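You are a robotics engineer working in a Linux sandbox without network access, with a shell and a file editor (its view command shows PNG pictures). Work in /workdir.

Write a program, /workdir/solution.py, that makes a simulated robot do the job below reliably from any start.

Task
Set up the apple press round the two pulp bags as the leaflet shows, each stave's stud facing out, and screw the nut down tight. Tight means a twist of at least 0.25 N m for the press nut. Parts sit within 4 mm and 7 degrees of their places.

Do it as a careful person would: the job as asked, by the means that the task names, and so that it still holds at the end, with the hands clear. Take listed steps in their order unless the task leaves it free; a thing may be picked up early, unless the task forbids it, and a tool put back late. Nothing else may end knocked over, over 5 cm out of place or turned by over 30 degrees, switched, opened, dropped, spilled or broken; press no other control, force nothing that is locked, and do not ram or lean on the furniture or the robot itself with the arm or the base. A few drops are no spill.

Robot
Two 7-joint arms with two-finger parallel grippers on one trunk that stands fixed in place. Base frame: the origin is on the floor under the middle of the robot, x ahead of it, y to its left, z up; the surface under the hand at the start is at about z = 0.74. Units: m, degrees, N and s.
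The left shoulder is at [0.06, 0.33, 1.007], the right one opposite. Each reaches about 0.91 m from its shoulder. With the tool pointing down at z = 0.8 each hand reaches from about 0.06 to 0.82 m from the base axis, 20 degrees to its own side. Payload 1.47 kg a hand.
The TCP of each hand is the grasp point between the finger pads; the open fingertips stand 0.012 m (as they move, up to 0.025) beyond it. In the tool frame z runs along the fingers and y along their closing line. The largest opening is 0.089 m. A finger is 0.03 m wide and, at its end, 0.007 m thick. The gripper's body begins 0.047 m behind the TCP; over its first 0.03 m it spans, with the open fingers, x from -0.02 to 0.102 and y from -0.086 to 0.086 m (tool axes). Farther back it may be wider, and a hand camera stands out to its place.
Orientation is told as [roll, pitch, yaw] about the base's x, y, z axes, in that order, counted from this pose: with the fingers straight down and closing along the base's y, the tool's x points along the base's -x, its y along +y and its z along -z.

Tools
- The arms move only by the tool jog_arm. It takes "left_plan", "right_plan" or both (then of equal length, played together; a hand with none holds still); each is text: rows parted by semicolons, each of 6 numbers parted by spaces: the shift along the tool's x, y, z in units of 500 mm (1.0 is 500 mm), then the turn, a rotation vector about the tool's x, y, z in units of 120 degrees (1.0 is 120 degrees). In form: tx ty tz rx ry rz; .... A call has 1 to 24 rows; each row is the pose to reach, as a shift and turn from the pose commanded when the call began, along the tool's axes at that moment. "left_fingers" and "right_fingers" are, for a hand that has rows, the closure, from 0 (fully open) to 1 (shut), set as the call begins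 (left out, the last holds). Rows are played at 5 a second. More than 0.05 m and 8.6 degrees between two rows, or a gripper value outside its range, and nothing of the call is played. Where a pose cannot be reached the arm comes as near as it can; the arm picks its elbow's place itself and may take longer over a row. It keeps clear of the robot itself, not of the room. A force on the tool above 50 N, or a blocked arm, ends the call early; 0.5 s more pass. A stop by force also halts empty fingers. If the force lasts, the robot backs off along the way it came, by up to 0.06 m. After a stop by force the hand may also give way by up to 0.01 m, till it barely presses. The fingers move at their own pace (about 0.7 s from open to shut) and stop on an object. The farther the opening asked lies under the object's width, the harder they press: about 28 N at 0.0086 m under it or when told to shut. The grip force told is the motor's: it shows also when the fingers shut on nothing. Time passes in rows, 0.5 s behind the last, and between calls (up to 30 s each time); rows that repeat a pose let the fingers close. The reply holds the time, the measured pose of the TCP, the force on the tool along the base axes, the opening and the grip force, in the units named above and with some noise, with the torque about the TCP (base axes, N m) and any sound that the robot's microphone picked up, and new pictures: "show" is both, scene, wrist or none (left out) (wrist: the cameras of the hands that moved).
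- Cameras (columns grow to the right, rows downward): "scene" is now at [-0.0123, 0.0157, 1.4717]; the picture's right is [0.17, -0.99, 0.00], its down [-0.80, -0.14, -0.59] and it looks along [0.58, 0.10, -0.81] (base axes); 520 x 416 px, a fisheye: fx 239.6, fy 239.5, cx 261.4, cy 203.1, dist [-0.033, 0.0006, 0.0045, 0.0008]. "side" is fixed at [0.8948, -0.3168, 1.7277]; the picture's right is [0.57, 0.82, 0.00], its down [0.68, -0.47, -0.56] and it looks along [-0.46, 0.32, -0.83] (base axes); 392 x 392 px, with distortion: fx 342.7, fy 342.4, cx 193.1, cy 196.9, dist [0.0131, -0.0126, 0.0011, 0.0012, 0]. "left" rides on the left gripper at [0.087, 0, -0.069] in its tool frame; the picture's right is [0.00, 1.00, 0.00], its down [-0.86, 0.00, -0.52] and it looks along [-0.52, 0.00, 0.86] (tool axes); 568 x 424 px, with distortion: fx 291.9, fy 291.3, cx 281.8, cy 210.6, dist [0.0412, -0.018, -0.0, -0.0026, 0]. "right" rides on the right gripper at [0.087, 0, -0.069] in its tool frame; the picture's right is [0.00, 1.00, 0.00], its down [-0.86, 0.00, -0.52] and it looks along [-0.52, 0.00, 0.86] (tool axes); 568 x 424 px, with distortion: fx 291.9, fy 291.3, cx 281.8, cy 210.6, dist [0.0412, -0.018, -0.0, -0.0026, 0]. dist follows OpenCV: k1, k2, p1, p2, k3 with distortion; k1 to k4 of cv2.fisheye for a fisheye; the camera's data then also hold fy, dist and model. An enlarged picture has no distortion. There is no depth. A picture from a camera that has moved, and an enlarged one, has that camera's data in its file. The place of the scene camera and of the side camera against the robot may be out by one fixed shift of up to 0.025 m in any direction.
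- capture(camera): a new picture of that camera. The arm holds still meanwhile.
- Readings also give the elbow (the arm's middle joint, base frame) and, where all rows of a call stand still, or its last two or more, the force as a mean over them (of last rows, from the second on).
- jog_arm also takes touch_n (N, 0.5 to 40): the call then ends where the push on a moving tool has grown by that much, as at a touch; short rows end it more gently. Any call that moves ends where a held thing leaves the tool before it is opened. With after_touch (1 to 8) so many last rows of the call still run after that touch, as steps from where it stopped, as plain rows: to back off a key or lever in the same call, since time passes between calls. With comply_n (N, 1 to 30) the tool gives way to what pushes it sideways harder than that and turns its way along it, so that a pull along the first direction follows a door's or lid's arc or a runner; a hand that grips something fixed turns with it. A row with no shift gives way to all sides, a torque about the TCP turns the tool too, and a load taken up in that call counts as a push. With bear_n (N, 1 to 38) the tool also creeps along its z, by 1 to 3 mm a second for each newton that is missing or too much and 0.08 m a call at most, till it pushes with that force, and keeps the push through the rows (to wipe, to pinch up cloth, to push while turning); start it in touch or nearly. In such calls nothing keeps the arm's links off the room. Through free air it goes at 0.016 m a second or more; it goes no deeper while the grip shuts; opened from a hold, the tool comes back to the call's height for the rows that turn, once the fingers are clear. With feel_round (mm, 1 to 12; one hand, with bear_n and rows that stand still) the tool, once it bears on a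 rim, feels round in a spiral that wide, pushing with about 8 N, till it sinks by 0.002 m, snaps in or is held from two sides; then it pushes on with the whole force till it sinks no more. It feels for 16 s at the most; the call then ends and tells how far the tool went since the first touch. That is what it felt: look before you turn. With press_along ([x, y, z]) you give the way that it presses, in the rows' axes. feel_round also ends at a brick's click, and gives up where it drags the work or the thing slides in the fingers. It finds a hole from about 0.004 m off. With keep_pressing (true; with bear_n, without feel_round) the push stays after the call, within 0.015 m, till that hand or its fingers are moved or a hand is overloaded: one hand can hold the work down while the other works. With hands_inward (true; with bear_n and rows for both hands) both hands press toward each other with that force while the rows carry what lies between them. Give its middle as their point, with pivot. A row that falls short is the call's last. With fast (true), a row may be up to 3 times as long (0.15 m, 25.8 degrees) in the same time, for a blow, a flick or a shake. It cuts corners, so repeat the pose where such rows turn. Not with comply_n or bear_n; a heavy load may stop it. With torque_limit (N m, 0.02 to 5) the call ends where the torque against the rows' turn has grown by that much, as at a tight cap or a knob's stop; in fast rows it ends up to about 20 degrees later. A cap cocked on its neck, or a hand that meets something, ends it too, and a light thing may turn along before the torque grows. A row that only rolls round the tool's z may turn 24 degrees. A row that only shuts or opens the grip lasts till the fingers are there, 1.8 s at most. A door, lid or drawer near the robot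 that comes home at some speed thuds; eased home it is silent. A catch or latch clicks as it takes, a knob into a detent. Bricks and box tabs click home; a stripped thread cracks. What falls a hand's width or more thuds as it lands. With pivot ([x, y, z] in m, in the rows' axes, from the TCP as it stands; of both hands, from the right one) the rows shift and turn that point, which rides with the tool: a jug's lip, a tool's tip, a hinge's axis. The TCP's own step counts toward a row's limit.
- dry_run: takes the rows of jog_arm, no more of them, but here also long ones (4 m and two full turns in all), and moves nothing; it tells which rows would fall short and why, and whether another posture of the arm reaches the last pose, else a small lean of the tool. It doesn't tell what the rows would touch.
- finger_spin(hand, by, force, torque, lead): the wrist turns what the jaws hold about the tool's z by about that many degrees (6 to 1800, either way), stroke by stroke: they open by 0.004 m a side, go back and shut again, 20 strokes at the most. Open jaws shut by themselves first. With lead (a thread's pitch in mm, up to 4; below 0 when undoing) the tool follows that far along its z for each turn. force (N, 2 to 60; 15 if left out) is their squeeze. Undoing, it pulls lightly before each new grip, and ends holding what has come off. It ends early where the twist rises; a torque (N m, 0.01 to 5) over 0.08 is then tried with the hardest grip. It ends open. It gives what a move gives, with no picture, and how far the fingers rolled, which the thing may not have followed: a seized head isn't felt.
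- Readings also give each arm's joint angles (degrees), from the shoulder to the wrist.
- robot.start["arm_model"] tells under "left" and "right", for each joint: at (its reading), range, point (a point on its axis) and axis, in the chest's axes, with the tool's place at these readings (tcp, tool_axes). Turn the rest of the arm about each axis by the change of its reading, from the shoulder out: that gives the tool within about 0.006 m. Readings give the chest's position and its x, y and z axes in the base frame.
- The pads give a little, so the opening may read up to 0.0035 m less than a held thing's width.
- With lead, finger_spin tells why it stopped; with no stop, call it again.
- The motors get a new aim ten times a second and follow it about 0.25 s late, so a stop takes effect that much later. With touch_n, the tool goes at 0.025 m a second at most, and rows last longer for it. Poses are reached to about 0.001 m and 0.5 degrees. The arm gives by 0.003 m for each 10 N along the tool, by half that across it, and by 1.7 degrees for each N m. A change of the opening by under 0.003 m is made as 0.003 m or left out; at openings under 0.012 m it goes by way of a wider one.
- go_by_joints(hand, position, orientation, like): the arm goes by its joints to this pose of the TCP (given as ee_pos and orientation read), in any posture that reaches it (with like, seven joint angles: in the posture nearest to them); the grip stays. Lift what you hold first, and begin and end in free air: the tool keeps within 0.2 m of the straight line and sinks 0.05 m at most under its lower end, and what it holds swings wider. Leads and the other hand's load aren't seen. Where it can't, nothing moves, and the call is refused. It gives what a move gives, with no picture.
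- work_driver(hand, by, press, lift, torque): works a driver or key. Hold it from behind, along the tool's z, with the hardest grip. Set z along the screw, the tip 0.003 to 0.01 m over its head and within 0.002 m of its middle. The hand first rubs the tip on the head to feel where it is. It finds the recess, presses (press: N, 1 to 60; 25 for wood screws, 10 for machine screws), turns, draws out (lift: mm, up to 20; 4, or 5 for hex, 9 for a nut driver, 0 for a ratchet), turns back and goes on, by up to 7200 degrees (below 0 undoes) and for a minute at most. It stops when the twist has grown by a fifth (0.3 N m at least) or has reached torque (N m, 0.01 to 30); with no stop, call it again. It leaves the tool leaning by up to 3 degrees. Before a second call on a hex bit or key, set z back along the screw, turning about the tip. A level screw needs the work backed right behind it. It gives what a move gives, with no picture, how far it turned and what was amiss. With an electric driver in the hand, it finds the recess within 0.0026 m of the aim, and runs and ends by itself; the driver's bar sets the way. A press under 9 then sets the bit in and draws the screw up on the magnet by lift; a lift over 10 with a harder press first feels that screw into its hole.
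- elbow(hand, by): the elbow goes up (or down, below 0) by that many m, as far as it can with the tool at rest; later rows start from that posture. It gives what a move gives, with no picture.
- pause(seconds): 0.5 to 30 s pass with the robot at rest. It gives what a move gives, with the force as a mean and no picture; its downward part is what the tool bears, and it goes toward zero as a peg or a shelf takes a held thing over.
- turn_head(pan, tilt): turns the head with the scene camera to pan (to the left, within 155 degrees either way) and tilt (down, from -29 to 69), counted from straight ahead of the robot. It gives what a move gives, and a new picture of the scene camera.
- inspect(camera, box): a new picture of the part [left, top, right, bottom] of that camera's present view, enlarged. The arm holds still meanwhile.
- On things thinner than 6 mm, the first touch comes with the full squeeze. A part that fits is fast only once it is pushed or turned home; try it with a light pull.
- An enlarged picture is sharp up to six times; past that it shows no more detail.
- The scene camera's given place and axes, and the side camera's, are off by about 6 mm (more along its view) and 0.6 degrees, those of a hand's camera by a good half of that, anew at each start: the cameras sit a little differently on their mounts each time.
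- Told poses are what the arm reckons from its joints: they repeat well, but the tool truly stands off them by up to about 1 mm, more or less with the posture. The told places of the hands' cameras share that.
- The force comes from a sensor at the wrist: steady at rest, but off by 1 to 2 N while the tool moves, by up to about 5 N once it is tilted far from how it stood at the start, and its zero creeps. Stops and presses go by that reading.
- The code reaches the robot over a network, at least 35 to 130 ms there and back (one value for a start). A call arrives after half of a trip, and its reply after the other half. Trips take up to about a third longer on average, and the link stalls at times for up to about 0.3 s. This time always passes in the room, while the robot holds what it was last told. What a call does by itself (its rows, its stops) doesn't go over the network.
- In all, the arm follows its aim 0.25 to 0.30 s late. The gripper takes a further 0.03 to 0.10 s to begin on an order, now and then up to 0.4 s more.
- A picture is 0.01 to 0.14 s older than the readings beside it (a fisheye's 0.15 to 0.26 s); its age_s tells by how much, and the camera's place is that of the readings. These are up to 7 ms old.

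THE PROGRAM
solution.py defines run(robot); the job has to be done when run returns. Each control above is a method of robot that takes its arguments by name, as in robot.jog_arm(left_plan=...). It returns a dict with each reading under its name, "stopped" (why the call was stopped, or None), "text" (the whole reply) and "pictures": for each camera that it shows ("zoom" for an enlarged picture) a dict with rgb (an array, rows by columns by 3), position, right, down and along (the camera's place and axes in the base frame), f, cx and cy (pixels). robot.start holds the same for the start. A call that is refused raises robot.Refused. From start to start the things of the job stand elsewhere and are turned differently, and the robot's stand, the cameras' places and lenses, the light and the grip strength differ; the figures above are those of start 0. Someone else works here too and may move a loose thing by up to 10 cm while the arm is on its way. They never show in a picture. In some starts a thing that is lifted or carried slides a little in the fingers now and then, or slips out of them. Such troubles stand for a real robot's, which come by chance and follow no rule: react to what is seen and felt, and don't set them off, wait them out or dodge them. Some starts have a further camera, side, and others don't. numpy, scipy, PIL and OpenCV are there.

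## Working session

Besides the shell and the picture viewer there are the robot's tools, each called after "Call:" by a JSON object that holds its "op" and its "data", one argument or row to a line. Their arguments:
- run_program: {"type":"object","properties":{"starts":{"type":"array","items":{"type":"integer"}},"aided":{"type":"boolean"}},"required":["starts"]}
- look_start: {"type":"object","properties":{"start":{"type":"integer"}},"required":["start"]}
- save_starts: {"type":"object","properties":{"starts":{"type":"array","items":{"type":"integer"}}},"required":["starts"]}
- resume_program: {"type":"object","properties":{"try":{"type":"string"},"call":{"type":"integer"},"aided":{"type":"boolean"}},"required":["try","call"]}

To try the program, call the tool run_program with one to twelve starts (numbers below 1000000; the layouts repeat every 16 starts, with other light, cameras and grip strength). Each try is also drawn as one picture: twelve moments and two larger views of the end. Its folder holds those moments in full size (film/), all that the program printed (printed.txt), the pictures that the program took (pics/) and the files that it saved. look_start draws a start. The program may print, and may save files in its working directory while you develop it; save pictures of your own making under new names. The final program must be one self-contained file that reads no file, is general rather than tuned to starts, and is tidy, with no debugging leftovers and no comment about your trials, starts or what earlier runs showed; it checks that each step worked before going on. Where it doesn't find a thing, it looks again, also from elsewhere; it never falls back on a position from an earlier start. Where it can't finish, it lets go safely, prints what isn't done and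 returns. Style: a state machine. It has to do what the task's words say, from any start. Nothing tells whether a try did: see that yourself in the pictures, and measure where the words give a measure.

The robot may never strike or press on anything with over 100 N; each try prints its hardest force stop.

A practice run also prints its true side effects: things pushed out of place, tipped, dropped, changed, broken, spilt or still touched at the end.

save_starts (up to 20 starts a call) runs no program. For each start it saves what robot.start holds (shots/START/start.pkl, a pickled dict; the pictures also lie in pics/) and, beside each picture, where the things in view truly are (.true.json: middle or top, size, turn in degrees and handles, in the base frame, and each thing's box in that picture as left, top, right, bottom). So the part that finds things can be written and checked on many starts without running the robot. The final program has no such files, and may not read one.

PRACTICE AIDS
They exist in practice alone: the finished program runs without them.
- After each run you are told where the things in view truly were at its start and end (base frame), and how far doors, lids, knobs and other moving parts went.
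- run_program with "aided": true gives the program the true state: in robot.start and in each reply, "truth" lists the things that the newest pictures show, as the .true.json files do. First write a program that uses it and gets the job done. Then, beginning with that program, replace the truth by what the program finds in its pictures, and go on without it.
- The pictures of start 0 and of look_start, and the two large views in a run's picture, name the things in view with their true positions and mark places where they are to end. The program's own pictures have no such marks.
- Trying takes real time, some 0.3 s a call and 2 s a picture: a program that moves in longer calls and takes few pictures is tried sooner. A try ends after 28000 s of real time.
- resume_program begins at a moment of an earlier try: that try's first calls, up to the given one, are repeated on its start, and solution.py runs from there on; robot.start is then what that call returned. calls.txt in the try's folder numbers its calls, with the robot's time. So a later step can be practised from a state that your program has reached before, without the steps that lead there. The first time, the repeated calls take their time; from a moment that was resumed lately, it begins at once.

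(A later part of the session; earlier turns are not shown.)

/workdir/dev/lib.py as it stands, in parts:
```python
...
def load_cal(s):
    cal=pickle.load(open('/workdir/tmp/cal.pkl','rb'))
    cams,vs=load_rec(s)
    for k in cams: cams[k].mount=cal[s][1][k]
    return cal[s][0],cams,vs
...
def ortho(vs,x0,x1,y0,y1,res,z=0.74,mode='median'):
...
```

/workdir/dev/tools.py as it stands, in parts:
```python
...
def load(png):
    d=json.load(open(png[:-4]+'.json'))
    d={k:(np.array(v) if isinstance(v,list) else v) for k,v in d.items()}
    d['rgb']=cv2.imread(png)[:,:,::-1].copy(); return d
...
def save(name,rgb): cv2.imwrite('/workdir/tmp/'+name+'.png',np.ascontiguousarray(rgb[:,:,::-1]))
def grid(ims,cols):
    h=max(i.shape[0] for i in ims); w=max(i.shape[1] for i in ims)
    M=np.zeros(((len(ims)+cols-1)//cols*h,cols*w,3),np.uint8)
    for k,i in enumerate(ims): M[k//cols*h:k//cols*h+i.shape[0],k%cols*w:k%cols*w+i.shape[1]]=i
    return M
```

```bash
cd /workdir; cat src/g_arms.py; cat dev/build.py; cat dev/lib.py
```

```text
# ---------------------------------------------------------------- the arms

DOWN = pose(np.diag([-1.0, 1.0, -1.0]))
DETOURS = sorted(itertools.product((0, -0.1, -0.2, 0.1), (0, -0.12, 0.12), (0.0, 0.06, 0.14, 0.24)), key=np.linalg.norm)
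SIDEWAYS = level(circle(1, 8), 0)
FREE = 25 * MM


class Setback(Exception):
    """A step did not work out."""


class Refusal(Setback):
    """The robot would not do what was asked, and has not moved."""


class Chain:
    """An arm's kinematics, worked out for many postures at once (radians)."""

    STIFFNESS = np.array([0.1, 0.1, 1, 0, 0.3, 0, 0.05])

    def __init__(self, start, side):
        model = start['arm_model'][side]
        chest = pose(np.transpose(start['chest axes']), start['chest position'])
        self.tool = chest @ pose(np.transpose(model['tool_axes']), model['tcp'])
        self.at, (self.low, self.high) = np.radians(model['at']), np.radians(model['range']).T
        self.points = np.vstack([place(chest, model['point']), self.tool[:3, 3]])
        self.axes = unit(np.array(model['axis']) @ chest[:3, :3].T)
        self.crosses = np.array([np.cross(np.eye(3), axis) for axis in self.axes])

    def forward(self, q):
        """The tool's poses, and a point on each joint's axis with that axis."""
        angle = (q - self.at)[..., None, None]
        turns = np.eye(3) + np.sin(angle) * self.crosses + (1 - np.cos(angle)) * (self.crosses @ self.crosses)
        tools = np.tile(shift(self.points[0]), (len(q), 1, 1))
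        points, axes = np.empty((2, len(q), 7, 3))
        R, p = tools[:, :3, :3], tools[:, :3, 3]
        for j in range(7):
            points[:, j], axes[:, j] = p, R @ self.axes[j]
            R = R @ turns[:, j]
            p = p + R @ (self.points[j + 1] - self.points[j])
        tools[:, :3, :3], tools[:, :3, 3] = R @ self.tool[:3, :3], p
        return tools, points, axes

    def crowding(self, q):
        """How far each joint is inside the margin at its range's ends, with its sign."""
        return np.maximum(0, q - self.high + 0.45) - np.maximum(0, self.low + 0.45 - q)

    def strain(self, q):
        return (self.STIFFNESS * q ** 2 + 20 * self.crowding(q) ** 2).sum(-1)

    def solve(self, goals, q, steps=30):
        """Easy postures near q that reach the goals, and whether they do."""
        for step in range(steps):
            tools, points, axes = self.forward(q)
            spin = Rotation.from_matrix(goals[:, :3, :3] @ tools[:, :3, :3].transpose(0, 2, 1)).as_rotvec()
            miss = np.hstack([goals[:, :3, 3] - tools[:, :3, 3], 0.3 * spin])
            rates = np.concatenate([np.cross(axes, tools[:, None, :3, 3] - points), 0.3 * axes], 2)
            late = step >= steps - 6
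            ease = (0 if late else -0.3) * (self.STIFFNESS * q + 5 * self.crowding(q))
            square = rates.transpose(0, 2, 1) @ rates + (1e-5 if late else 1e-3) * np.eye(6)
            wanted = miss - np.einsum('nj,njk->nk', ease, rates)
            change = ease + (rates @ np.linalg.solve(square, wanted[..., None]))[..., 0]
            q = q + change / np.maximum(1, abs(change).max(1, keepdims=True) / 0.4)
            q = np.clip(q, self.low + 0.05, self.high - 0.05)
        span = np.linalg.norm(points[:, 5] - points[:, 1], axis=1)
        return q, (np.linalg.norm(miss, axis=1) < MM) & (span < 0.635)

    def postures(self, goals, near):
        """For each goal the best posture and its cost, which is infinite where it is out of reach."""
        goals = np.array(goals).reshape(-1, 4, 4)
        wrist = goals[:, :3, 3] - 0.2 * goals[:, :3, 2] - self.points[0]
        seeds = np.tile([[0, 0, 0, 1.7, 0, 1.4, roll] for roll in (-2.0, 0, 2.0)] + [near], (len(goals), 1, 1))
        seeds[:, :3, 0] = self.axes[0, 2] * np.arctan2(wrist[:, 1:2], wrist[:, :1])
        q, reached = self.solve(np.repeat(goals, 4, 0), seeds.reshape(-1, 7))
        cost = np.where(reached, self.strain(q) + 0.15 * abs(q - near).max(1), np.inf).reshape(-1, 4)
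        return q.reshape(-1, 4, 7)[np.arange(len(goals)), cost.argmin(1)], cost.min(1)

    def bones(self, q):
        """Points along the middle of the arm from the shoulder to the wrist."""
        points = self.forward(q)[1][:, [1, 3, 4, 6]]
        share = np.linspace(0, 1, 6)[:, None, None, None]
        return np.concatenate(points[:, :-1] * (1 - share) + points[:, 1:] * share, axis=1)


def line(start, goal, step=0.04, angle=7.5):
    """Poses in even steps on the straight way to the goal."""
    x = untwist(inverse(start) @ goal)
    count = int(max(np.linalg.norm(x[:3]) / step, np.degrees(np.linalg.norm(x[3:])) / angle)) + 1
    return [start @ twist(x * k / count) for k in range(1, count + 1)]


def paced(poses, step=0.045, angle=8.0):
    """Rows along a path that start and end gently."""
    lengths = [max(d / step, a / angle) for d, a in map(apart, poses, poses[1:])]
    marks = np.concatenate([[0], np.cumsum(lengths)])
    rows, done, pace = [], 0.0, 0.0
    while done < marks[-1] - 1e-9:
        pace = min(1.0, pace + 0.4, max(0.08, 0.6 * (marks[-1] - done)))
        done = min(done + pace, marks[-1])
        k = min(np.searchsorted(marks, done) - 1, len(lengths) - 1)
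        rows.append(poses[k] @ twist(untwist(inverse(poses[k]) @ poses[k + 1]) * (done - marks[k]) / lengths[k]))
    return rows + [poses[-1]]


class Mover:
    """A gripper at some opening with what it carries, and the things that both have to keep off."""

    def __init__(self, opening, things, load=()):
        self.things, self.moving = things, [(gripper(whole_mm(opening)), np.eye(4)), *load]

    def room(self, tool, within):
        """The least room all round at a pose of the tool, up to `within`."""
        for solids, hold in self.moving:
            T = tool @ hold
            within = gap(solids, T, self.things, min(within, place(T, solids.corners)[:, 2].min() - TABLE))
        return within

    def is_clear(self, path, margin, growth=0.2):
        """Whether a path keeps the margin, or gains on the room at its ends where that is less."""
        ends = [(T[:3, 3], self.room(T, margin)) for T in (path[0], path[-1])]
        for k in sorted(range(len(path)), key=lambda k: (k % 4 != 1, k)):
            need = min(margin, *(room - MM + growth * np.linalg.norm(path[k][:3, 3] - at) for at, room in ends))
            if self.room(path[k], margin) < need:
                return False
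        return True

    def ways_out(self, T):
        """Near poses with room all round that a straight line leads to, the plainest first."""
        if self.room(T, FREE) >= FREE:
            yield T
        slanted = [unit(Z + aside * way) for aside in (0.35, 1, 5) for way in SIDEWAYS]
        for growth, ways in ((0.15, [Z, -T[:3, 2], *slanted]), (0, [Z, *slanted])):
            for way in ways:
                if self.is_clear([T, *line(T, shift(way * 0.024) @ T, 0.004), T], 0.003, growth):
                    outs = (shift(way * distance) @ T for distance in np.arange(0.03, 0.19, 0.015))
                    out = next((out for out in outs if self.room(out, FREE) >= FREE), None)
                    if out is not None and self.is_clear([T, *line(T, out, 0.006)], 0.003, growth):
                        yield out


class Arm:
    """One arm with its gripper and camera. It plans its ways round what the bench knows of."""

    def __init__(self, robot, side, bench):
        self.robot, self.side, self.bench = robot, side, bench
        self.sign = 1 if side == 'left' else -1
        self.other = self.held = self.hold = self.width = None
        self.read(robot.start)
        self.chain, self.camera = Chain(robot.start, side), Camera(robot.start['pictures'][side], self.tool)
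        self.home = self.camera.aimed((0.36, self.sign * 0.52, 1.17), (0.40, self.sign * 0.48, TABLE), 180)

    def read(self, reply):
        def reading(name):
            return np.array(reply[f'{self.side}_{name}'], float)
        axes = Rotation.from_euler('xyz', reading('orientation'), degrees=True).as_matrix()
        self.tool = pose(axes, reading('ee_pos')) @ DOWN
        self.joints = np.radians(reading('joint angles'))
        self.opening, self.force, self.moment = float(reading('opening')), reading('contact_force'), reading('moment')
        if self.held:
            self.held.pose = self.tool @ self.hold

    def take(self, part, width):
        self.held, self.hold, self.width = part, inverse(self.tool) @ part.pose, width

    def grips(self, width):
        return width - 4.5 * MM < self.opening < width + 3.5 * MM

    def call(self, control, **arguments):
        try:
            reply = getattr(self.robot, control)(**arguments)
        except self.robot.Refused as refusal:
            raise Refusal(f'{control} was refused: {refusal}') from refusal
        self.read(reply)
        self.other.read(reply)
        for arm in (self, self.other):
            if arm.held and not arm.grips(arm.width):
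                lost, arm.held = arm.held, None
                raise Setback(f'the {lost.kind.name} left the {arm.side} hand')
        return reply

    def play(self, rows, opening=None, **options):
        """Plays poses as rows; tells why they were stopped, if they were."""
        if opening is not None:
            options[f'{self.side}_fingers'] = float(np.clip(1 - opening / FULL_OPENING, 0, 1))
        base = self.tool
        for first in range(0, len(rows), 24):
            steps = [untwist(inverse(base) @ row) / np.repeat([0.5, np.radians(120)], 3)
                     for row in rows[first:first + 24]]
            options[f'{self.side}_plan'] = ';'.join(' '.join(f'{v:.6f}' for v in step) for step in steps)
            stopped = self.call('jog_arm', **options)['stopped']
            if stopped:
                return stopped
            base = rows[first + len(steps) - 1]
        return None

    def move(self, *goals, speed=0.2, **options):
        """Moves on straight lines through the goals, in free air."""
        stopped = self.play(paced([self.tool, *goals], speed / 5), **options)
        if stopped or apart(self.tool, goals[-1])[0] > 6 * MM:
            raise Setback(f'the {self.side} arm did not get there ({stopped})')

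    def feel(self, goal, force, step=5 * MM, **options):
        """Moves slowly towards the goal; tells whether it touched something on the way."""
        return bool(self.play(line(self.tool, goal, step, 2), touch_n=force, **options))

    def fingers(self, opening):
        self.play([self.tool], opening)

    def picture(self, target=None, radius=None):
        """A picture of everything in sight, or an enlarged one of a ball round the target."""
        if target is None:
            taken = self.robot.capture(camera=self.side)['pictures'][self.side]
        else:
            window = self.camera.window(self.tool, target, radius)
            taken = self.robot.inspect(camera=self.side, box=window)['pictures']['zoom']
        return View(taken, self.camera, self.tool, self.opening)

    @property
    def body(self):
        return gripper(whole_mm(self.opening)), self.tool

    def mover(self, *spare):
        things = self.bench.bodies(self.held, *spare) + [self.other.body]
        return Mover(self.opening, things, [(self.held.shape, self.hold)] if self.held else [])

    def links_are_free(self, postures, other_posture=None):
        """Whether the links keep off the things on the bench and, if its posture is given, the other arm."""
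        bones = self.chain.bones(postures).reshape(-1, 3)
        if other_posture is not None:
            others = self.other.chain.bones(other_posture[None])[0]
            tools = self.chain.forward(postures)[0]
            hands = np.vstack([tools[:, :3, 3] - 0.08 * tools[:, :3, 2], bones])
            if np.linalg.norm(hands[:, None] - others, axis=2).min() < 0.15:
                return False
        return bones[:, 2].min() > TABLE + 0.09 and all(
            solids.nearest(place(inverse(T), bones), 0.08) >= 0.08 for solids, T in self.bench.bodies())

    def way_out(self, mover, T, posture):
        """The first of a mover's ways out that the arm can follow, as a pose and a posture."""
        for out in itertools.islice(mover.ways_out(T), 6):
            postures, reached = self.chain.solve(out[None], posture[None], 6)
            if reached[0]:
                return out, postures[0]
        return None

    def can_swing(self, mover, first, last):
        postures = np.linspace(first, last, int(abs(last - first).max() / 0.05) + 2)
        path = self.chain.forward(postures)[0]
        ends = path[[0, -1], :3, 3]
        off_line = np.linalg.norm(path[:, :3, 3] - np.linspace(*ends, len(path)), axis=1).max()
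        return (path[:, 2, 3].min() > ends[:, 2].min() - 0.045 and off_line < 0.19
                and self.links_are_free(postures, self.other.joints) and mover.is_clear(path, FREE - 2 * MM))

    def route(self, goal, posture):
        """Legs to the goal: a pose each, with a posture where the arm is to go by its joints."""
        mover = self.mover()
        if mover.room(goal, MM) < MM or not self.links_are_free(posture[None], self.other.joints):
            return None
        if abs(posture - self.joints).max() < 0.5 and apart(self.tool, goal)[0] < 0.15:
            if mover.is_clear([self.tool, *line(self.tool, goal, 0.008, 3)], 0.012):
                return [(goal, None)]
        leave, arrive = self.way_out(mover, self.tool, self.joints), self.way_out(mover, goal, posture)
        if not leave or not arrive:
            return None
        (up, first), last = leave, arrive[1]
        if self.can_swing(mover, first, last):
            return [(up, None), arrive, (goal, None)]
        halfway = np.linspace(first, last, 9)[[4, 2, 6, 0, 8]]
        vias = np.array([shift(by) @ T for by in DETOURS for T in self.chain.forward(halfway)[0]])
        postures, reached = self.chain.solve(vias, np.tile(halfway, (len(DETOURS), 1)), 10)
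        starts, ends = [], []
        for via in zip(vias[reached], postures[reached]):
            if mover.room(via[0], 0.04) >= 0.04:
                from_first, to_last = self.can_swing(mover, first, via[1]), self.can_swing(mover, via[1], last)
                if from_first and to_last:
                    return [(up, None), via, arrive, (goal, None)]
                starts += [via] * from_first
                ends += [via] * to_last
        for one, two in itertools.product(starts[::len(starts) // 6 + 1], ends[::len(ends) // 6 + 1]):
            if self.can_swing(mover, one[1], two[1]):
                return [(up, None), one, two, arrive, (goal, None)]
        return None

    def swing(self, goal, posture):
        angles = Rotation.from_matrix((goal @ DOWN)[:3, :3]).as_euler('xyz', degrees=True)
        stopped = self.call('go_by_joints', hand=self.side, position=goal[:3, 3].tolist(),
                            orientation=angles.tolist(), like=np.degrees(posture).tolist())['stopped']
        if stopped:
            raise Setback(f'the {self.side} arm was stopped ({stopped})')

    def is_at(self, goal):
        distance, angle = apart(self.tool, goal)
        return distance < 2 * MM and angle < 1

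    def follow(self, legs):
        for goal, posture in legs:
            if posture is not None:
                self.swing(goal, posture)
            elif not self.is_at(goal):
                self.move(goal)

    def travel(self, goals, costs=0.0, postures=None):
        """Goes to the easiest of the goals that it can get to, and returns its index."""
        if postures is None:
            postures, strains = self.chain.postures(goals, self.joints)
            costs = costs + strains
        costs = costs + np.zeros(len(goals))
        for k in np.argsort(costs)[:min(10, np.isfinite(costs).sum())]:
            with contextlib.suppress(Refusal):
                if legs := self.route(goals[k], postures[k]):
                    self.follow(legs)
                    return k
        raise Setback(f'the {self.side} arm has no clear way')

    def go_home(self):
        if not self.is_at(self.home):
            self.travel([self.home, raised(self.home, 0.08), shift(0.1, 0, 0) @ self.home], np.arange(3))

    def look(self, target, sights, distance, costs=0.0):
        """Turns the camera to a target along any of the lines of sight, which point away from it."""
        eyes = [target + distance * unit(sight) for sight in sights]
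        goals = [self.camera.aimed(eye, target, yaw) for eye in eyes for yaw in range(0, 360, 30)]
        mover = self.mover()
        blocked = [0 if mover.room(goal, FREE) >= FREE else np.inf for goal in goals]
        return self.travel(goals, np.repeat(costs + np.zeros(len(sights)), 12) + blocked) // 12
"""build.py [extra.py]: joins src parts (and an experiment) into solution.py; 'final' strips DEV lines"""
import sys,glob,re
final='final' in sys.argv
extra=[a for a in sys.argv[1:] if a.endswith('.py')]
parts=sorted(glob.glob('/workdir/src/[a-y]_*.py'))+(extra or ['/workdir/src/z_run.py'])
s=''.join(open(f).read() for f in parts)
if final: s=''.join(l for l in s.splitlines(True) if not l.rstrip().endswith('# DEV'))
compile(s,'solution.py','exec')
open('/workdir/solution.py','w').write(s); print(len(s.splitlines()),'lines')
import glob, sys, pickle, json, time
sys.path.insert(0,'/workdir/dev')
for f in sorted(glob.glob('/workdir/src/[a-y]_*.py')): exec(compile(open(f).read(),f,'exec'))
from tools import save, grid, load
R0=np.diag([-1.,1,-1])
def tool_of(r,side): return pose(Rotation.from_euler('xyz',r[side+'_orientation'],degrees=True).as_matrix()@R0,r[side+'_ee_pos'])
NOM=pose(np.array([[0,1,0],[-0.8556,0,-0.5176],[-0.5176,0,0.8556]]).T,[0.087,0,-0.069])
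def told_of(p): return pose(Rotation.from_matrix(np.column_stack([p['right'],p['down'],p['along']])).as_matrix(),p['position'])
def load_rec(s):
    rec=pickle.load(open(glob.glob(f'/workdir/runs/00[67]_start{s}/rec.pkl')[0],'rb'))
    cams={}; vs=[]
    for r in rec:
        T=told_of(r['pic'])@inverse(NOM)
        if r['side'] not in cams: cams[r['side']]=Camera(r['pic'],T)
        v=View(r['pic'],cams[r['side']],T,0.0889); v.side=r['side']; v.tag=r['tag']; vs.append(v)
    return cams,vs
def truth(s):
    th={}
    for f in glob.glob(f'/workdir/shots/{s%16}/pics/*.true.json'):
        for t in json.load(open(f))['things']: th[(t['name'],tuple(t['centre']))]=t
    return list(th.values())
def draw(im,view,shape,T,col=(0,255,255),scale=1,blockers=(),r=1.0):
    ok=visible_edges(shape,T,view,blockers)
    for p in view.project(place(T,shape.points[ok]))[0]:
        p=(p+.5)*scale-.5
        cv2.circle(im,(int(p[0]*16),int(p[1]*16)),int(16*r),col,-1,cv2.LINE_AA,4)
    return im
def load_cal(s):
    cal=pickle.load(open('/workdir/tmp/cal.pkl','rb'))
    cams,vs=load_rec(s)
    for k in cams: cams[k].mount=cal[s][1][k]
    return cal[s][0],cams,vs
def onz(v,uv,z):
    d=v.pose[:3,:3]@np.r_[(np.array(uv,float)-v.centre)/v.f,1]; e=v.pose[:3,3]
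    return e+d*(z-e[2])/d[2]
def tri(vs,uvs):
    M=np.zeros((3,3));b=np.zeros(3)
    for v,uv in zip(vs,uvs):
        d=unit(v.pose[:3,:3]@np.r_[(np.array(uv,float)-v.centre)/v.f,1]);Q=np.eye(3)-np.outer(d,d);M+=Q;b+=Q@v.pose[:3,3]
    P=np.linalg.solve(M,b); return P,np.array([np.linalg.norm(v.project(P)[0]-uv) for v,uv in zip(vs,uvs)])
def crop(v,P,half,scale):
    u=v.project(np.array(P))[0].round().astype(int)
    M=np.array([[scale,0,(half-u[0]+.5)*scale-.5],[0,scale,(half-u[1]+.5)*scale-.5]],float)
    return cv2.warpAffine(v.rgb,M,(2*half*scale,2*half*scale),flags=cv2.INTER_CUBIC),M
def cropdraw(v,P,half,scale,items,r=1.0):
    im,M=crop(v,P,half,scale)
    for shape,T in items:
        ok=visible_edges(shape,T,v,())
        for p in v.project(place(T,shape.points[ok]))[0]:
            p=M@np.r_[p,1]; cv2.circle(im,(int(p[0]*16),int(p[1]*16)),int(16*r),(0,255,255),-1,cv2.LINE_AA,4)
    return im
def edges_of(*pieces): return joined(*[hull_edges(p) for p in pieces])
def pfit(build,p0,Ts,viewsets,names=None,reaches=(4,3,2,1.5,1,1),step=3.0,allowed=None,prior=5.0,blockers=None):
    """build(p)->(pieces,edges); poses Ts (one per view set) and parameters fitted together"""
    p=np.array(p0,float); Ts=list(Ts); n=len(p)
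    allowed=spread(5,5,.01,.001,.001,5) if allowed is None else allowed
    for reach in reaches:
        pcs,ed=build(p); sh=Shape(pcs,ed,step)
        cnt=[len(spaced(a,b,step)) for a,b,_,_ in ed]
        def pts(q): return np.vstack([a+(np.arange(c)[:,None]+.5)/c*(b-a) for (a,b,_,_),c in zip(build(q)[1],cnt)])*MM
        D=np.stack([(pts(p+0.01*e)-sh.points)/0.01 for e in np.eye(n)],-1)
        ms=[];maps=[]
        for k,(T,vs) in enumerate(zip(Ts,viewsets)):
            for v in vs:
                seen=visible_edges(sh,T,v,blockers[k] if blockers else ())
                if seen.sum()<4: continue
                m=Match(sh,T,v,reach*MM,seen)
                rows=np.zeros((len(m.gaps),n+6*len(Ts)))
                rows[:,:n]=np.einsum('ni,nij->nj',m.rows[:,:3],D[seen]); rows[:,n+6*k:n+6*k+6]=m.rows
                m.rows=rows; ms.append(m); maps.append(np.eye(rows.shape[1]))
        x,d=solve_matches(ms,maps,np.r_[np.full(n,prior),np.tile(allowed,len(Ts))],np.zeros(n+6*len(Ts)))
        p+=x[:n]; Ts=[T@twist(x[n+6*k:n+6*k+6]) for k,T in enumerate(Ts)]
    print(dict(zip(names or range(n),p.round(2).tolist())),'doubt',d[:n].round(2),'q %.2f'%np.concatenate([m.agreement for m in ms]).mean())
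    return p,Ts,Shape(*build(p),step)
def ortho(vs,x0,x1,y0,y1,res,z=0.74,mode='median'):
    xs=np.arange(x1,x0,-res); ys=np.arange(y1,y0,-res)
    G=np.stack(np.broadcast_arrays(xs[:,None],ys[None,:],z),-1)
    out=[]
    for v in vs:
        u,d=v.project(G); im=sample(v.rgb.astype(np.float32),u)
        ok=(u>1).all(-1)&(u<v.size-2).all(-1)&(d>0)
        if v.tag=='survey': ok&=(u[...,1]<265)
        im[~ok]=np.nan; out.append(im)
    import warnings
    with warnings.catch_warnings():
        warnings.simplefilter('ignore'); return np.nan_to_num(np.nanmedian(out,0)).astype(np.uint8)
```

```bash
cd /workdir; cat exp/e3.py; cat tmp/r1.py; ls tmp runs | head -150
```

```text
def stave_cycle(b,A,B,press,guess,k):
    st=Part('stave',STAVE,guess); b.parts.append(st); c=guess[:3,3]
    vs=[]
    A.travel([A.camera.aimed(c+[-.07,0,.25],c,180)]); vs.append(A.picture(c,.075))
    A.travel([A.camera.aimed(c+[.07,0,.25],c,180)]); vs.append(A.picture(c,.075))
    f=Fit(STAVE,guess,vs,spread(5,8,8,10,10,5),(6,4,2.5,1.5,1)); S=f.pose
    if S[2,0]>0: S=S@turn(Z,180)
    if S[2,2]<0: S=S@turn(X,180)
    st.pose=S; show('stave',S[:3,3],S[:3,2],S[:3,0],f.quality,f.count,f.doubt*1000); dump(vs,[(STAVE,S)])
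    Gs=[tip_pose((6.5*MM,0,-10*MM),sy*Y,X,.03) for sy in (1,-1)]
    Gs=[G@shift(0,0,min(0,A.room(S@G,.01,.03,[st])-1.5*MM)) for G in Gs]
    G=Gs[A.travel([S@G@shift(0,0,-.05) for G in Gs])]
    A.move(S@G@shift(0,0,-.015),opening=.039); show('t',A.feel(S@G,8),mm(inverse(S@G)@A.tool),A.force)
    A.fingers(.02); show('grip',A.opening,A.squeeze,A.force)
    A.held,A.hold=st,inverse(A.tool)@S; G=inverse(A.hold)
    A.move(raised(A.tool,.06)); show('lift',A.opening,A.squeeze,A.force)
    seat=press.pose@turn(Z,SOCKET_ANGLES[k])@shift(SOCKET_RADIUS,0,PRESS_FLOOR+STAVE_HALF)
    Hs=[tip_pose((0,0,.036),sx*X,turn(X,t)[:3,:3]@-Z,.01) for sx in (1,-1) for t in (27,-27)]
    cs=B.chain.postures([raised(seat,.02)@H for H in Hs],B.joints)[1]; show('seat costs',cs)
    spots=[shift(.40,press.pose[1,3]+B.sign*.1,.98)@turn(Z,B.sign*az)@turn(Y,e)@turn(Z,r) for az in (60,90,120) for e in (0,25,50,75) for r in range(0,360,30)]
    t=time.time()
    ca=A.chain.postures([T@G for T in spots],A.joints)[1]
    cb=B.chain.postures([T@H for T in spots for H in Hs],B.joints)[1].reshape(-1,4)
    tot=ca[:,None]+cb+cs; i,j=np.unravel_index(tot.argmin(),tot.shape); T,H=spots[i],Hs[j]
    show('hand-over',i//48,i//12%4,i%12,j,ca[i],cb[i,j],time.time()-t,(T@G)[:3,2],(T@H)[:3,2],gap(gripper(30),T@G,[(gripper(24),T@H)],.05))
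    A.travel([T@G]); B.travel([T@H@shift(0,0,-.06)])
    vs=[A.picture(T[:3,3],.07),B.picture(T[:3,3],.07)]
    f=Fit(STAVE,st.pose,vs,spread(3,1,4,1,5,1),blockers=A.bodies()); show('in A',mm(inverse(st.pose)@f.pose),f.quality,f.count,f.doubt*1000); dump(vs,[(STAVE,f.pose)])
    A.hold=inverse(A.tool)@f.pose; g=f.pose@H
    B.move(g@shift(0,0,-.03),opening=.024); show('t',B.feel(g,6),mm(inverse(g)@B.tool),B.force,A.force)
    B.fingers(0); show('grip',B.opening,B.squeeze,B.force,A.force)
    S=st.pose; A.held=None; B.held,B.hold=st,inverse(B.tool)@S
    A.fingers(.05); A.move(A.tool@shift(0,0,-.06)); show('free',B.opening,B.force)
    vs=[A.picture(T[:3,3],.07),B.picture(T[:3,3],.07)]
    f=Fit(STAVE,st.pose,vs,spread(1,3,3,4,1,1),blockers=B.bodies()); show('in B',mm(inverse(st.pose)@f.pose),f.quality,f.count,f.doubt*1000); dump(vs,[(STAVE,f.pose)])
    B.hold=inverse(B.tool)@f.pose
    A.travel([A.home])
    g=raised(seat,.024)@inverse(B.hold); B.travel([g]); B.settle(g)
    v=B.picture(raised(seat,-.02)[:3,3],.06)
    f=Fit(STAVE,st.pose,[v],spread(1,1,1,2,1,1),(2,1.5,1,1),blockers=B.bodies()); show('hover',mm(inverse(st.pose)@f.pose),f.quality,f.count,f.doubt*1000)
    p=Fit(PRESS,press.pose,[v],spread(2,2,1,.01,.01,1),(2,1.5,1,1),blockers=b.bodies(press)); show('press',mm(inverse(press.pose)@p.pose),p.quality,p.count); dump([v],[(STAVE,f.pose),(PRESS,p.pose)])
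    g=raised(seat,-.004)@inverse(B.hold); show('t',B.feel(g,5,3*MM),mm(inverse(seat)@st.pose),B.force,B.moment)
    B.call('pause',seconds=.5); show('rest',mm(inverse(seat)@st.pose),B.force,B.moment)
    B.held=None; B.fingers(.02); B.move(raised(B.tool,.04))
    v=B.picture(seat[:3,3],.08); f=Fit(STAVE,seat,[v],spread(1,1,3,2,3,1),blockers=b.bodies(st)); show('seated',mm(inverse(seat)@f.pose),f.quality,f.count); dump([v],[(STAVE,f.pose)])

def bag(b,A,press,part,sg,grip):
    S=part.pose; seat=press.pose@turn(Z,90*sg)@shift(0,0,PRESS_FLOOR)
    Gs=[tip_pose((.030,o*.024,.056),sy*X,turn(X,o*-10)[:3,:3]@-Z,.038) for o in (1,-1) for sy in (1,-1)]
    show('room',[A.room(seat@G,.03,.046,[part]) for G in Gs])
    c=A.chain.postures([S@G for G in Gs],A.joints)[1]+A.chain.postures([seat@G for G in Gs],A.joints)[1]; G=Gs[c.argmin()]
    A.travel([raised(S@G,.06)]); v=A.picture(place(S,[.03,0,.06]),.07)
    f=Fit(BAG,S,[v],spread(3,3,.3,.1,.1,3),blockers=b.bodies(part)); show('bag',mm(inverse(S)@f.pose),f.quality); dump([v],[(BAG,f.pose)])
    S=part.pose=f.pose
    A.move(raised(S@G,.035),opening=.05); show('t',A.feel(S@G,6),A.force)
    A.fingers(grip); show('grip',A.opening,A.squeeze,A.force)
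    A.held,A.hold=part,inverse(A.tool)@S
    A.move(raised(A.tool,.06)); A.call('pause',seconds=.5); show('lift',A.opening,A.squeeze,A.force,A.moment)
    g=raised(seat,.025)@inverse(A.hold); A.travel([g]); A.settle(g)
    v=A.picture(place(part.pose,[.03,0,.04]),.08)
    f=Fit(BAG,part.pose,[v],spread(3,3,2,4,2,4),blockers=b.bodies(part)); show('in hand',mm(inverse(part.pose)@f.pose),f.quality,f.doubt*1000); dump([v],[(BAG,f.pose)])
    A.hold=inverse(A.tool)@f.pose
    A.move(raised(seat,.022)@inverse(A.hold))
    show('t',A.feel(raised(seat,-.005)@inverse(A.hold),5),mm(inverse(seat)@part.pose),A.force)
    A.held=None; A.fingers(.046); A.move(raised(A.tool,.04))
    v=A.picture(place(seat,[.03,0,.05]),.08); f=Fit(BAG,seat,[v],spread(3,3,3,1,1,4),blockers=b.bodies(part)); show('seated',mm(inverse(seat)@f.pose),f.quality); dump([v],[(BAG,f.pose)])
    part.pose=f.pose
def run(robot):
    b,L,R,press=setup(robot); cal0(L,R)
    bags=[Part('bag',BAG,on_table(x,y,w,.004)@shift(-.0305,0,0)) for x,y,w in ((.353,.3,92),(.356,.218,-88))]; b.parts+=bags
    for a in (R,L): a.travel([a.home])
    bag(b,L,press,bags[0],1,.033); bag(b,L,press,bags[1],-1,.0)
    L.fingers(.089); L.travel([L.home])
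    stave_cycle(b,R,L,press,lying(.597,-.288,174),0)
    L.travel([L.home])
    stave_cycle(b,L,R,press,lying(.501,.514,130),9)
import sys; sys.path.insert(0,'/workdir/dev')
from lib import *
P=on_table(0,0,0); th=[(PRESS,P)]
def rep(k,seat,others):
    print(k.name)
    for g in k.setting[::2]:
        r=[Mover(g.width+2*sl,others).room(P@seat@g.pose@f,.02) for sl in (0,.003,.004) for f in (np.eye(4),turn(Z,180))]
        tip=(g.pose@shift(0,0,fingertip(g.width)))[:3,3]*1000
        print('  ',tip.round(0),g.pose[:3,2].round(2),whole_mm(g.width),'%.2f'%g.cost,(np.array(r)*1000).round(1))
def body(k,i): return (k.shape,P@k.seats[i][0])
rep(BAGS,BAGS.seats[0][0],th+[body(BAGS,1)]); th+=[body(BAGS,0),body(BAGS,1)]
rep(STAVES,STAVES.seats[0][0],th+[body(STAVES,i) for i in range(1,10)]); th+=[body(STAVES,i) for i in range(10)]
rep(HOOPS,HOOPS.seats[0][0],th); th+=[body(HOOPS,0)]
rep(PLATES,PLATES.seats[0][0],th+[body(PLATES,1)])
print('hand-over gaps')
for G in STAVES.grasps[36:136:10]+STAVES.grasps[37:137:10]:
    tip=(G.pose@shift(0,0,fingertip(G.width)))[:3,3]*1000
    print(tip.round(0),G.pose[:3,0].round(1),(1000*np.array([gap(gripper(40),G.pose,[(gripper(24),H.pose)],.03) for H in STAVES.setting[12:24]])).round(0))
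runs:
002_start0
003_start0
004_start0
005_start0
006_start16
006_start17
006_start18
006_start19
007_start20
007_start21
007_start22
007_start23
007_start24
007_start25
007_start26
007_start27
007_start28
007_start29
007_start30
007_start31
008_start0
009_start0
010_start0
011_start0

tmp:
a.png
b.png
ba.py
c.png
cal.pkl
cal.py
col.py
d.png
d1.py
d2.py
d3.py
d4.py
delta0.pkl
det16.pkl
det17.pkl
det18.pkl
det19.pkl
det20.pkl
det21.pkl
det22.pkl
det23.pkl
det24.pkl
det25.pkl
det26.pkl
det27.pkl
det28.pkl
det29.pkl
det30.pkl
det31.pkl
e.png
f.png
g.png
lab.pkl
lab.py
m1.py
m2.py
m3.py
meas.py
mont.py
o1
o2
r1.py
t1.py
v1.py
v2.py
v3.py
v4.py
```

View /workdir/start0/pics/000_side.png

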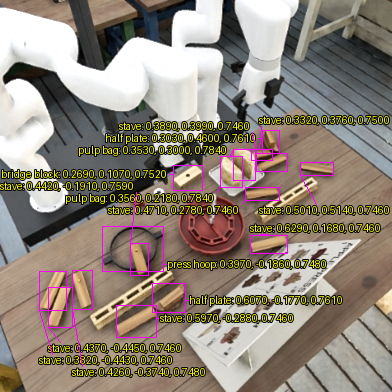

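View /workdir/start0/pics/000_scene.png

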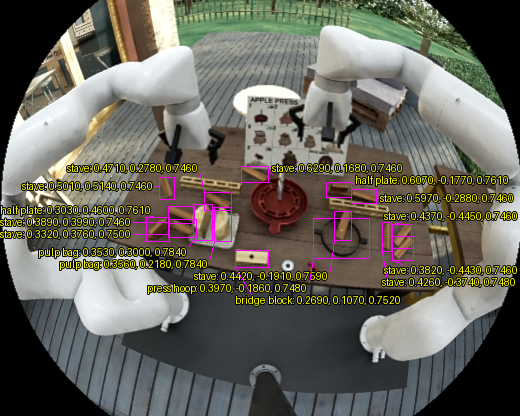

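```bash
cd /workdir; cat tmp/lab.py | head -60; cat tmp/d3.py; cat tmp/v4.py; python3 - <<'E'
import sys; sys.path.insert(0,'/workdir/dev')
from lib import *
lab=pickle.load(open('tmp/lab.pkl','rb'))
print(type(lab), list(lab)[:3]); 
for k in lab[16]: print(k[0] if isinstance(k,(tuple,list)) else k)
E
```

```text
import sys; sys.path.insert(0,'/workdir/dev')
from lib import *
out={}
for s in range(16,32):
    P,cams,vs=load_cal(s); sv=[v for v in vs if v.tag=='survey']
    parts=[('press',PRESS,P)]
    for t in truth(s):
        c=np.array(t['centre']); n=t['name']
        if n=='pulp bag': G=[on_table(c[0],c[1],t['yaw'],.004)@shift(-.0305,0,0)]; sh=BAG; al=spread(2,2,.1,.01,.01,2)
        elif n=='half plate': G=[on_table(c[0],c[1],t['yaw'])@shift(-.0315,0,0)]; sh=PLATE; al=spread(2,2,.1,.01,.01,2)
        elif n=='press hoop': G=[on_table(c[0],c[1],t['yaw']+w) for w in (0,90)]; sh=HOOP; al=spread(2,2,.1,.01,.01,2)
        elif n=='bridge block': G=[on_table(c[0],c[1],t['yaw']+w) for w in (0,90)]; sh=BRIDGE; al=spread(2,2,.1,.01,.01,2)
        else:
            sh=STAVE; al=spread(2,2,2,8,2,2)
            G=[shift(c)@turn(Z,t['yaw'])@turn(X,sg*t['tilt'])@turn(Z,r)@shift(-.003,0,0) for sg in (1,-1) for r in (90,-90)]
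        fs=[Fit(sh,g,sv,al,(2.5,2,1.5)) for g in G]; k=int(np.argmax([f.quality-20*apart(f.pose,g)[0] for f,g in zip(fs,G)])); f=fs[k]
        if n!='stave' and t['tilt']>1 or f.quality<.75 and n!='pulp bag' or n=='stave' and t['tilt'] not in (85,90,95): print(s,n,c,t['yaw'],t['tilt'],k,'q %.2f'%f.quality,f.count,np.round(apart(f.pose,G[k]),4))
        parts.append((n,sh,f.pose))
    out[s]=[(n,T) for n,_,T in parts]
pickle.dump(out,open('tmp/lab.pkl','wb'))
import sys; sys.path.insert(0,'/workdir/dev')
from lib import *
lab=pickle.load(open('tmp/lab.pkl','rb'))
NM={'bag':'pulp bag','hoop':'press hoop','bridge':'bridge block','press base':'press'}
for s in map(int,sys.argv[1:]):
    P,cams,vs=load_cal(s); sv=[v for v in vs if v.tag=='survey']
    for c in cams.values(): c.table_tone=table_tone([v for v in sv if v.camera is c])
    b=Bench(); t=time.time()
    T=b.find_press(sv); b.parts.append(Part(BASES,T)); b.survey(sv)
    print('==',s,'%.0fs'%(time.time()-t),end=' ')
    print(np.round(apart(T,P),3),end=' ')
    for k in KINDS[1:]:
        out=[]
        for p in b.of(k):
            m=k.shape.middle*(k is not STAVES); tr=[T for nm,T in lab[s] if nm==NM.get(k.name,k.name)]
            e=min([np.linalg.norm(place(T,m)-place(p.pose,m)) for T in tr] or [0])
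            out.append('%.0f/%.0f%s%s'%(100*p.fit.quality,100*(p.fit.merit-p.fit.quality),'s'*p.stud_seen,'E%.0f'%(e*1000) if e>.0025 else ''))
        print(k.name[:5],*out,'MISSING'*b.missing(k),end='| ')
    print()
    pickle.dump([(p.kind.name,p.pose) for p in b.parts],open(f'tmp/det{s}.pkl','wb'))
import sys; sys.path.insert(0,'/workdir/dev')
from lib import *
KN={k.name:k for k in KINDS}
ims=[]
for a in sys.argv[1:]:
    s,k=map(int,a.split(':'))
    P,cams,vs=load_cal(s); v=[v for v in vs if v.tag=='survey'][k]
    im=cv2.resize(v.rgb,None,fx=1.5,fy=1.5,interpolation=cv2.INTER_CUBIC)
    for n,T in pickle.load(open(f'tmp/det{s}.pkl','rb')): draw(im,v,KN[n].shape,T,scale=1.5,r=.7)
    ims.append(im[:450])
save('a',grid(ims,2))
<class 'dict'> [16, 17, 18]
press
pulp bag
half plate
pulp bag
half plate
stave
stave
stave
stave
stave
stave
stave
stave
stave
stave
press hoop
bridge block
```

```bash
cd /workdir; cat runs/011_start0/calls.txt | head -120; ls runs/011_start0; cat runs/011_start0/printed.txt | tail -60
```

```text
1 2.7 s go_by_joints
2 5.7 s go_by_joints
3 7.8 s go_by_joints
4 8.0 s inspect
5 9.8 s jog_arm
6 11.8 s jog_arm
7 12.9 s jog_arm
8 14.8 s jog_arm
9 16.1 s pause
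10 17.6 s go_by_joints
11 19.1 s go_by_joints
12 21.0 s jog_arm
13 22.1 s jog_arm
14 23.2 s jog_arm
15 24.3 s jog_arm
16 24.5 s inspect
17 25.8 s jog_arm
18 27.9 s jog_arm
19 29.0 s jog_arm
20 30.9 s jog_arm
21 31.0 s inspect
22 33.0 s jog_arm
23 35.0 s go_by_joints
24 35.1 s inspect
25 36.8 s jog_arm
26 38.9 s jog_arm
27 40.2 s jog_arm
28 42.1 s jog_arm
29 43.2 s pause
30 46.4 s go_by_joints
31 48.6 s go_by_joints
32 51.3 s jog_arm
33 52.3 s jog_arm
34 53.4 s jog_arm
35 54.5 s jog_arm
36 54.7 s inspect
37 56.0 s jog_arm
38 58.0 s jog_arm
39 59.0 s jog_arm
40 60.9 s jog_arm
41 61.1 s inspect
42 62.4 s jog_arm
43 64.3 s jog_arm
44 66.9 s go_by_joints
45 69.3 s go_by_joints
46 69.5 s inspect
47 71.5 s go_by_joints
48 71.7 s inspect
49 74.4 s go_by_joints
50 76.1 s jog_arm
51 77.3 s jog_arm
52 78.4 s jog_arm
53 80.3 s jog_arm
54 83.0 s go_by_joints
55 84.8 s go_by_joints
56 87.0 s go_by_joints
57 88.7 s jog_arm
58 88.8 s inspect
59 88.9 s inspect
60 90.6 s jog_arm
61 92.7 s jog_arm
62 93.8 s jog_arm
63 94.8 s jog_arm
64 96.7 s jog_arm
65 96.9 s inspect
66 97.1 s inspect
67 100.0 s go_by_joints
68 101.7 s go_by_joints
69 103.2 s go_by_joints
70 105.0 s jog_arm
71 106.2 s jog_arm
72 107.2 s jog_arm
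73 108.3 s jog_arm
74 108.5 s inspect
75 111.3 s jog_arm
76 112.4 s pause
77 113.5 s jog_arm
78 115.4 s jog_arm
79 115.5 s inspect
80 117.0 s jog_arm
81 119.7 s go_by_joints
82 121.7 s go_by_joints
83 121.8 s inspect
84 124.1 s go_by_joints
85 124.3 s inspect
86 126.2 s go_by_joints
87 127.9 s jog_arm
88 129.4 s jog_arm
89 130.5 s jog_arm
90 132.4 s jog_arm
91 134.8 s go_by_joints
92 136.4 s go_by_joints
93 138.5 s go_by_joints
94 138.7 s inspect
95 138.8 s inspect
96 140.5 s jog_arm
97 142.6 s jog_arm
98 143.7 s jog_arm
99 144.8 s jog_arm
100 146.7 s jog_arm
101 146.8 s inspect
102 147.0 s inspect
103 149.9 s go_by_joints
calls.txt
d01.png
d02.png
d03.png
d04.png
d05.png
d06.png
d07.png
d08.png
d09.png
d10.png
d11.png
d12.png
d13.png
d14.png
d15.png
d16.png
d17.png
d18.png
d19.png
d20.png
film
film.png
pics
printed.txt
solution.py
room [np.float64(0.0023802053433853807), np.float64(0.0023802053433853807), np.float64(0.002380205343385426), np.float64(0.002380205343385426)]
bag [ 0.86 -1.57 -0.02  0.    0.01 -0.06] 0.6393
t False [-0.4  0.1  0.4]
grip 0.0371 10.3 [0.2 0.2 0.2]
lift 0.0371 10.4 [ 0.   0.2 -2. ] [-0.01 -0.07  0.  ]
in hand [ 1.09  0.44 -0.87 -1.79 -0.26 -0.11] 0.706 [ 0.7367  1.1594  0.7142 10.5345  8.318  13.9082]
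t True [ 0.17 -0.93 -0.36 -0.18 -0.06 -0.24] [ 0.   0.3 -1.8]
seated [-0.28 -0.91 -1.01  0.2   0.37  0.22] 0.6382
room [np.float64(0.0023802053433854293), np.float64(0.0023802053433854293), np.float64(0.0023802053433853772), np.float64(0.0023802053433853772)]
bag [ 0.45  1.43 -0.03 -0.    0.    0.39] 0.618
t False [0.1 0.2 0.1]
grip 0.0371 27.7 [0.5 0.4 0.1]
lift 0.0371 27.6 [ 0.1  0.3 -2. ] [-0.04 -0.06  0.  ]
in hand [ 0.95 -1.23  0.37  0.84  0.74  0.36] 0.6725 [ 0.7938  1.1601  0.7272  7.9341  8.6998 13.1056]
t True [ 0.47 -0.67  1.02 -0.27 -0.03 -0.01] [-0.1  0.3 -2. ]
seated [-0.3   0.76 -0.9  -0.21  0.51 -1.22] 0.6692
stave [ 0.5965 -0.2881  0.75  ] [0.1007 0.9917 0.0804] [ 0.015   0.0793 -0.9967] 0.9803 255 [ 0.6633  0.3707  0.4021  2.2641  8.2438 15.4778]
t False [-0.53  0.23  0.   -0.22  0.09  0.1 ] [0.3 0.1 0. ]
grip 0.03 25.4 [ 0.2 -0.1  0.1]
lift 0.03 25.9 [ 0.2 -0.2 -0.5]
seat costs [0.9415 0.6925 0.3694 0.3816]
hand-over 1 1 11 2 0.3206 0.1706 0.3128 [ 0.5032  0.7838 -0.3638] [-0.3932 -0.1708 -0.9035] 0.0149
in A [ 0.75 -0.1  -0.38  0.11  0.4  -0.3 ] 0.8828 94 [ 0.5248  0.822   0.9098 12.3667  3.3626 10.0766]
t False [ 0.58  0.41 -0.19  0.03  0.21 -0.2 ] [-0.3  0.2  0.1] [ 0.2 -0.1 -0.2]
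grip 0.0101 28.2 [0.3 0.7 0.1] [-0.1 -0.5  0. ]
free 0.0101 [-0.3  0.3  0. ]
in B [-0.22  0.31 -0.06 -0.17 -0.28  0.04] 0.9431 153 [ 0.4206  0.4493  0.4623  4.2336  3.8052 15.6649]
hover [-0.03 -0.17  0.06  0.02  0.16 -0.01] 0.98 56 [ 0.4993  0.8483  0.9178 23.6209  4.6105 16.9247]
press [-0.35  0.1  -0.07  0.    0.   -0.15] 0.9375 149
t True [ 0.27  0.04  0.08 -0.04 -0.27  0.07] [0.2 0.7 0.3] [0.04 0.07 0.01]
rest [ 0.24 -0.05  0.08 -0.04 -0.27  0.07] [0.2 0.5 0.3] [0.04 0.05 0.  ]
seated [-0.12 -0.15 -0.02 -0.32 -0.04 -0.05] 0.9219 108
stave [0.5006 0.5142 0.7503] [0.7597 0.646  0.0746] [ 0.0558  0.0495 -0.9972] 0.9849 191 [ 0.6668  0.3804  0.4047  2.5081  9.9008 23.559 ]
t False [ 0.44  0.14 -0.16  0.33  0.12 -0.32] [ 0.4  0.  -0.1]
grip 0.03 24.6 [0.5 0.  0. ]
lift 0.03 25.5 [ 0.1  0.1 -0.1]
seat costs [0.3629    inf 0.7645    inf]
hand-over 0 1 0 0 0.4003 0.3322 0.4183 [ 0.459  -0.7833 -0.4191] [ 0.2049  0.5531 -0.8075] 0.0181
in A [ 0.02 -0.21  0.02  0.04  0.92 -0.02] 0.7579 132 [ 0.8852  0.3849  0.5646  4.5772 17.4925 13.0221]
t False [ 0.14 -0.93 -0.09  0.3   0.04  0.3 ] [-0.1  0.1  0. ] [ 0.7  1.3 -1. ]
grip 0.0101 28.2 [ 1.1 -1.8  0. ] [-0.3  3.1  0.3]
free 0.0101 [0.2 0.  0. ]
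in B [-0.   -0.4   0.7  -0.24 -0.02 -0.04] 0.953 77 [ 0.7234  0.5099  0.7533  4.2155 12.1399 16.3284]
Traceback (most recent call last):
  File "solution.py", line 904, in run
    stave_cycle(b,L,R,press,lying(.501,.514,130),9)
    ~~~~~~~~~~~^^^^^^^^^^^^^^^^^^^^^^^^^^^^^^^^^^^^
  File "solution.py", line 866, in stave_cycle
    g=raised(seat,.024)@inverse(B.hold); B.travel([g]); B.settle(g)
                                         ~~~~~~~~^^^^^
  File "solution.py", line 795, in travel
    raise Setback(f'the {self.side} arm has no clear way')
<run_path>.Setback: the right arm has no clear way
```

```bash
cd /workdir; cat dev/tools.py; cat > tmp/all.py <<'E'
import sys; sys.path.insert(0,'/workdir/dev')
from lib import *
ims=[]
for s in map(int,sys.argv[1:]):
    P,cams,vs=load_cal(s); sv=[v for v in vs if v.tag=='survey']
    x,y=P[:2,3]
    im=ortho(sv,x-.3,x+.25,y-.62,y+.62,.0016,0.75)
    im=np.ascontiguousarray(im); cv2.putText(im,f'{s} {x:.3f} {y:.3f}',(5,15),0,.5,(255,255,0),1)
    ims.append(im[:343,:775])
save('a',grid(ims,2))
E
python3 tmp/all.py 16 17 18 19 20 21 22 23; cp tmp/a.png tmp/b.png;  python3 tmp/all.py 24 25 26 27 28 29 30 31
```

```text
import numpy as np, cv2, json, glob, os, pickle
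from scipy.spatial.transform import Rotation as Rot
np.set_printoptions(precision=4,suppress=True,linewidth=200)
def load(png):
    d=json.load(open(png[:-4]+'.json'))
    d={k:(np.array(v) if isinstance(v,list) else v) for k,v in d.items()}
    d['rgb']=cv2.imread(png)[:,:,::-1].copy(); return d
class V:
    def __init__(s,pic,delta=np.zeros(6)):
        s.pic=pic; s.f=pic['f']; s.cx=pic['cx']; s.cy=pic['cy']; s.rgb=pic['rgb']
        if pic.get('model')=='radial':
            K=np.array([[s.f,0,s.cx],[0,pic['fy'],s.cy],[0,0,1]]);K2=K.copy();K2[1,1]=s.f
            s.rgb=cv2.undistort(s.rgb,K,pic['dist'],None,K2)
        s.set(delta)
    def set(s,delta):
        A=Rot.from_matrix(np.array([s.pic['right'],s.pic['down'],s.pic['along']]).T).as_matrix()
        s.pos=s.pic['position']+A@delta[:3]; s.A=A@Rot.from_rotvec(delta[3:]).as_matrix()
    def proj(s,P):
        q=(np.asarray(P)-s.pos)@s.A
        return q[...,:2]/q[...,2:]*s.f+[s.cx,s.cy]
    def ray(s,uv):
        uv=np.asarray(uv,float); d=np.concatenate([(uv-[s.cx,s.cy])/s.f,np.ones(uv.shape[:-1]+(1,))],-1)@s.A.T
        return d/np.linalg.norm(d,axis=-1,keepdims=True)
    def onz(s,uv,z):
        d=s.ray(uv); return s.pos+d*((z-s.pos[2])/d[...,2:])
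    def ortho(s,c,yaw,z,half,res):
        n=int(2*half/res); g=(np.arange(n)-n/2+.5)*res
        X,Y=np.meshgrid(g,-g); a=np.radians(yaw)
        P=np.stack([c[0]+X*np.cos(a)-Y*np.sin(a),c[1]+X*np.sin(a)+Y*np.cos(a),0*X+z],-1)
        uv=s.proj(P).astype(np.float32)
        return cv2.remap(s.rgb,uv[...,0],uv[...,1],cv2.INTER_LINEAR)
def tri(vs,uvs):
    M=np.zeros((3,3));b=np.zeros(3)
    for v,uv in zip(vs,uvs):
        d=v.ray(uv);Q=np.eye(3)-np.outer(d,d);M+=Q;b+=Q@v.pos
    P=np.linalg.solve(M,b); return P,np.array([np.linalg.norm(v.proj(P)-uv) for v,uv in zip(vs,uvs)])
def save(name,rgb): cv2.imwrite('/workdir/tmp/'+name+'.png',np.ascontiguousarray(rgb[:,:,::-1]))
def grid(ims,cols):
    h=max(i.shape[0] for i in ims); w=max(i.shape[1] for i in ims)
    M=np.zeros(((len(ims)+cols-1)//cols*h,cols*w,3),np.uint8)
    for k,i in enumerate(ims): M[k//cols*h:k//cols*h+i.shape[0],k%cols*w:k%cols*w+i.shape[1]]=i
    return M
```

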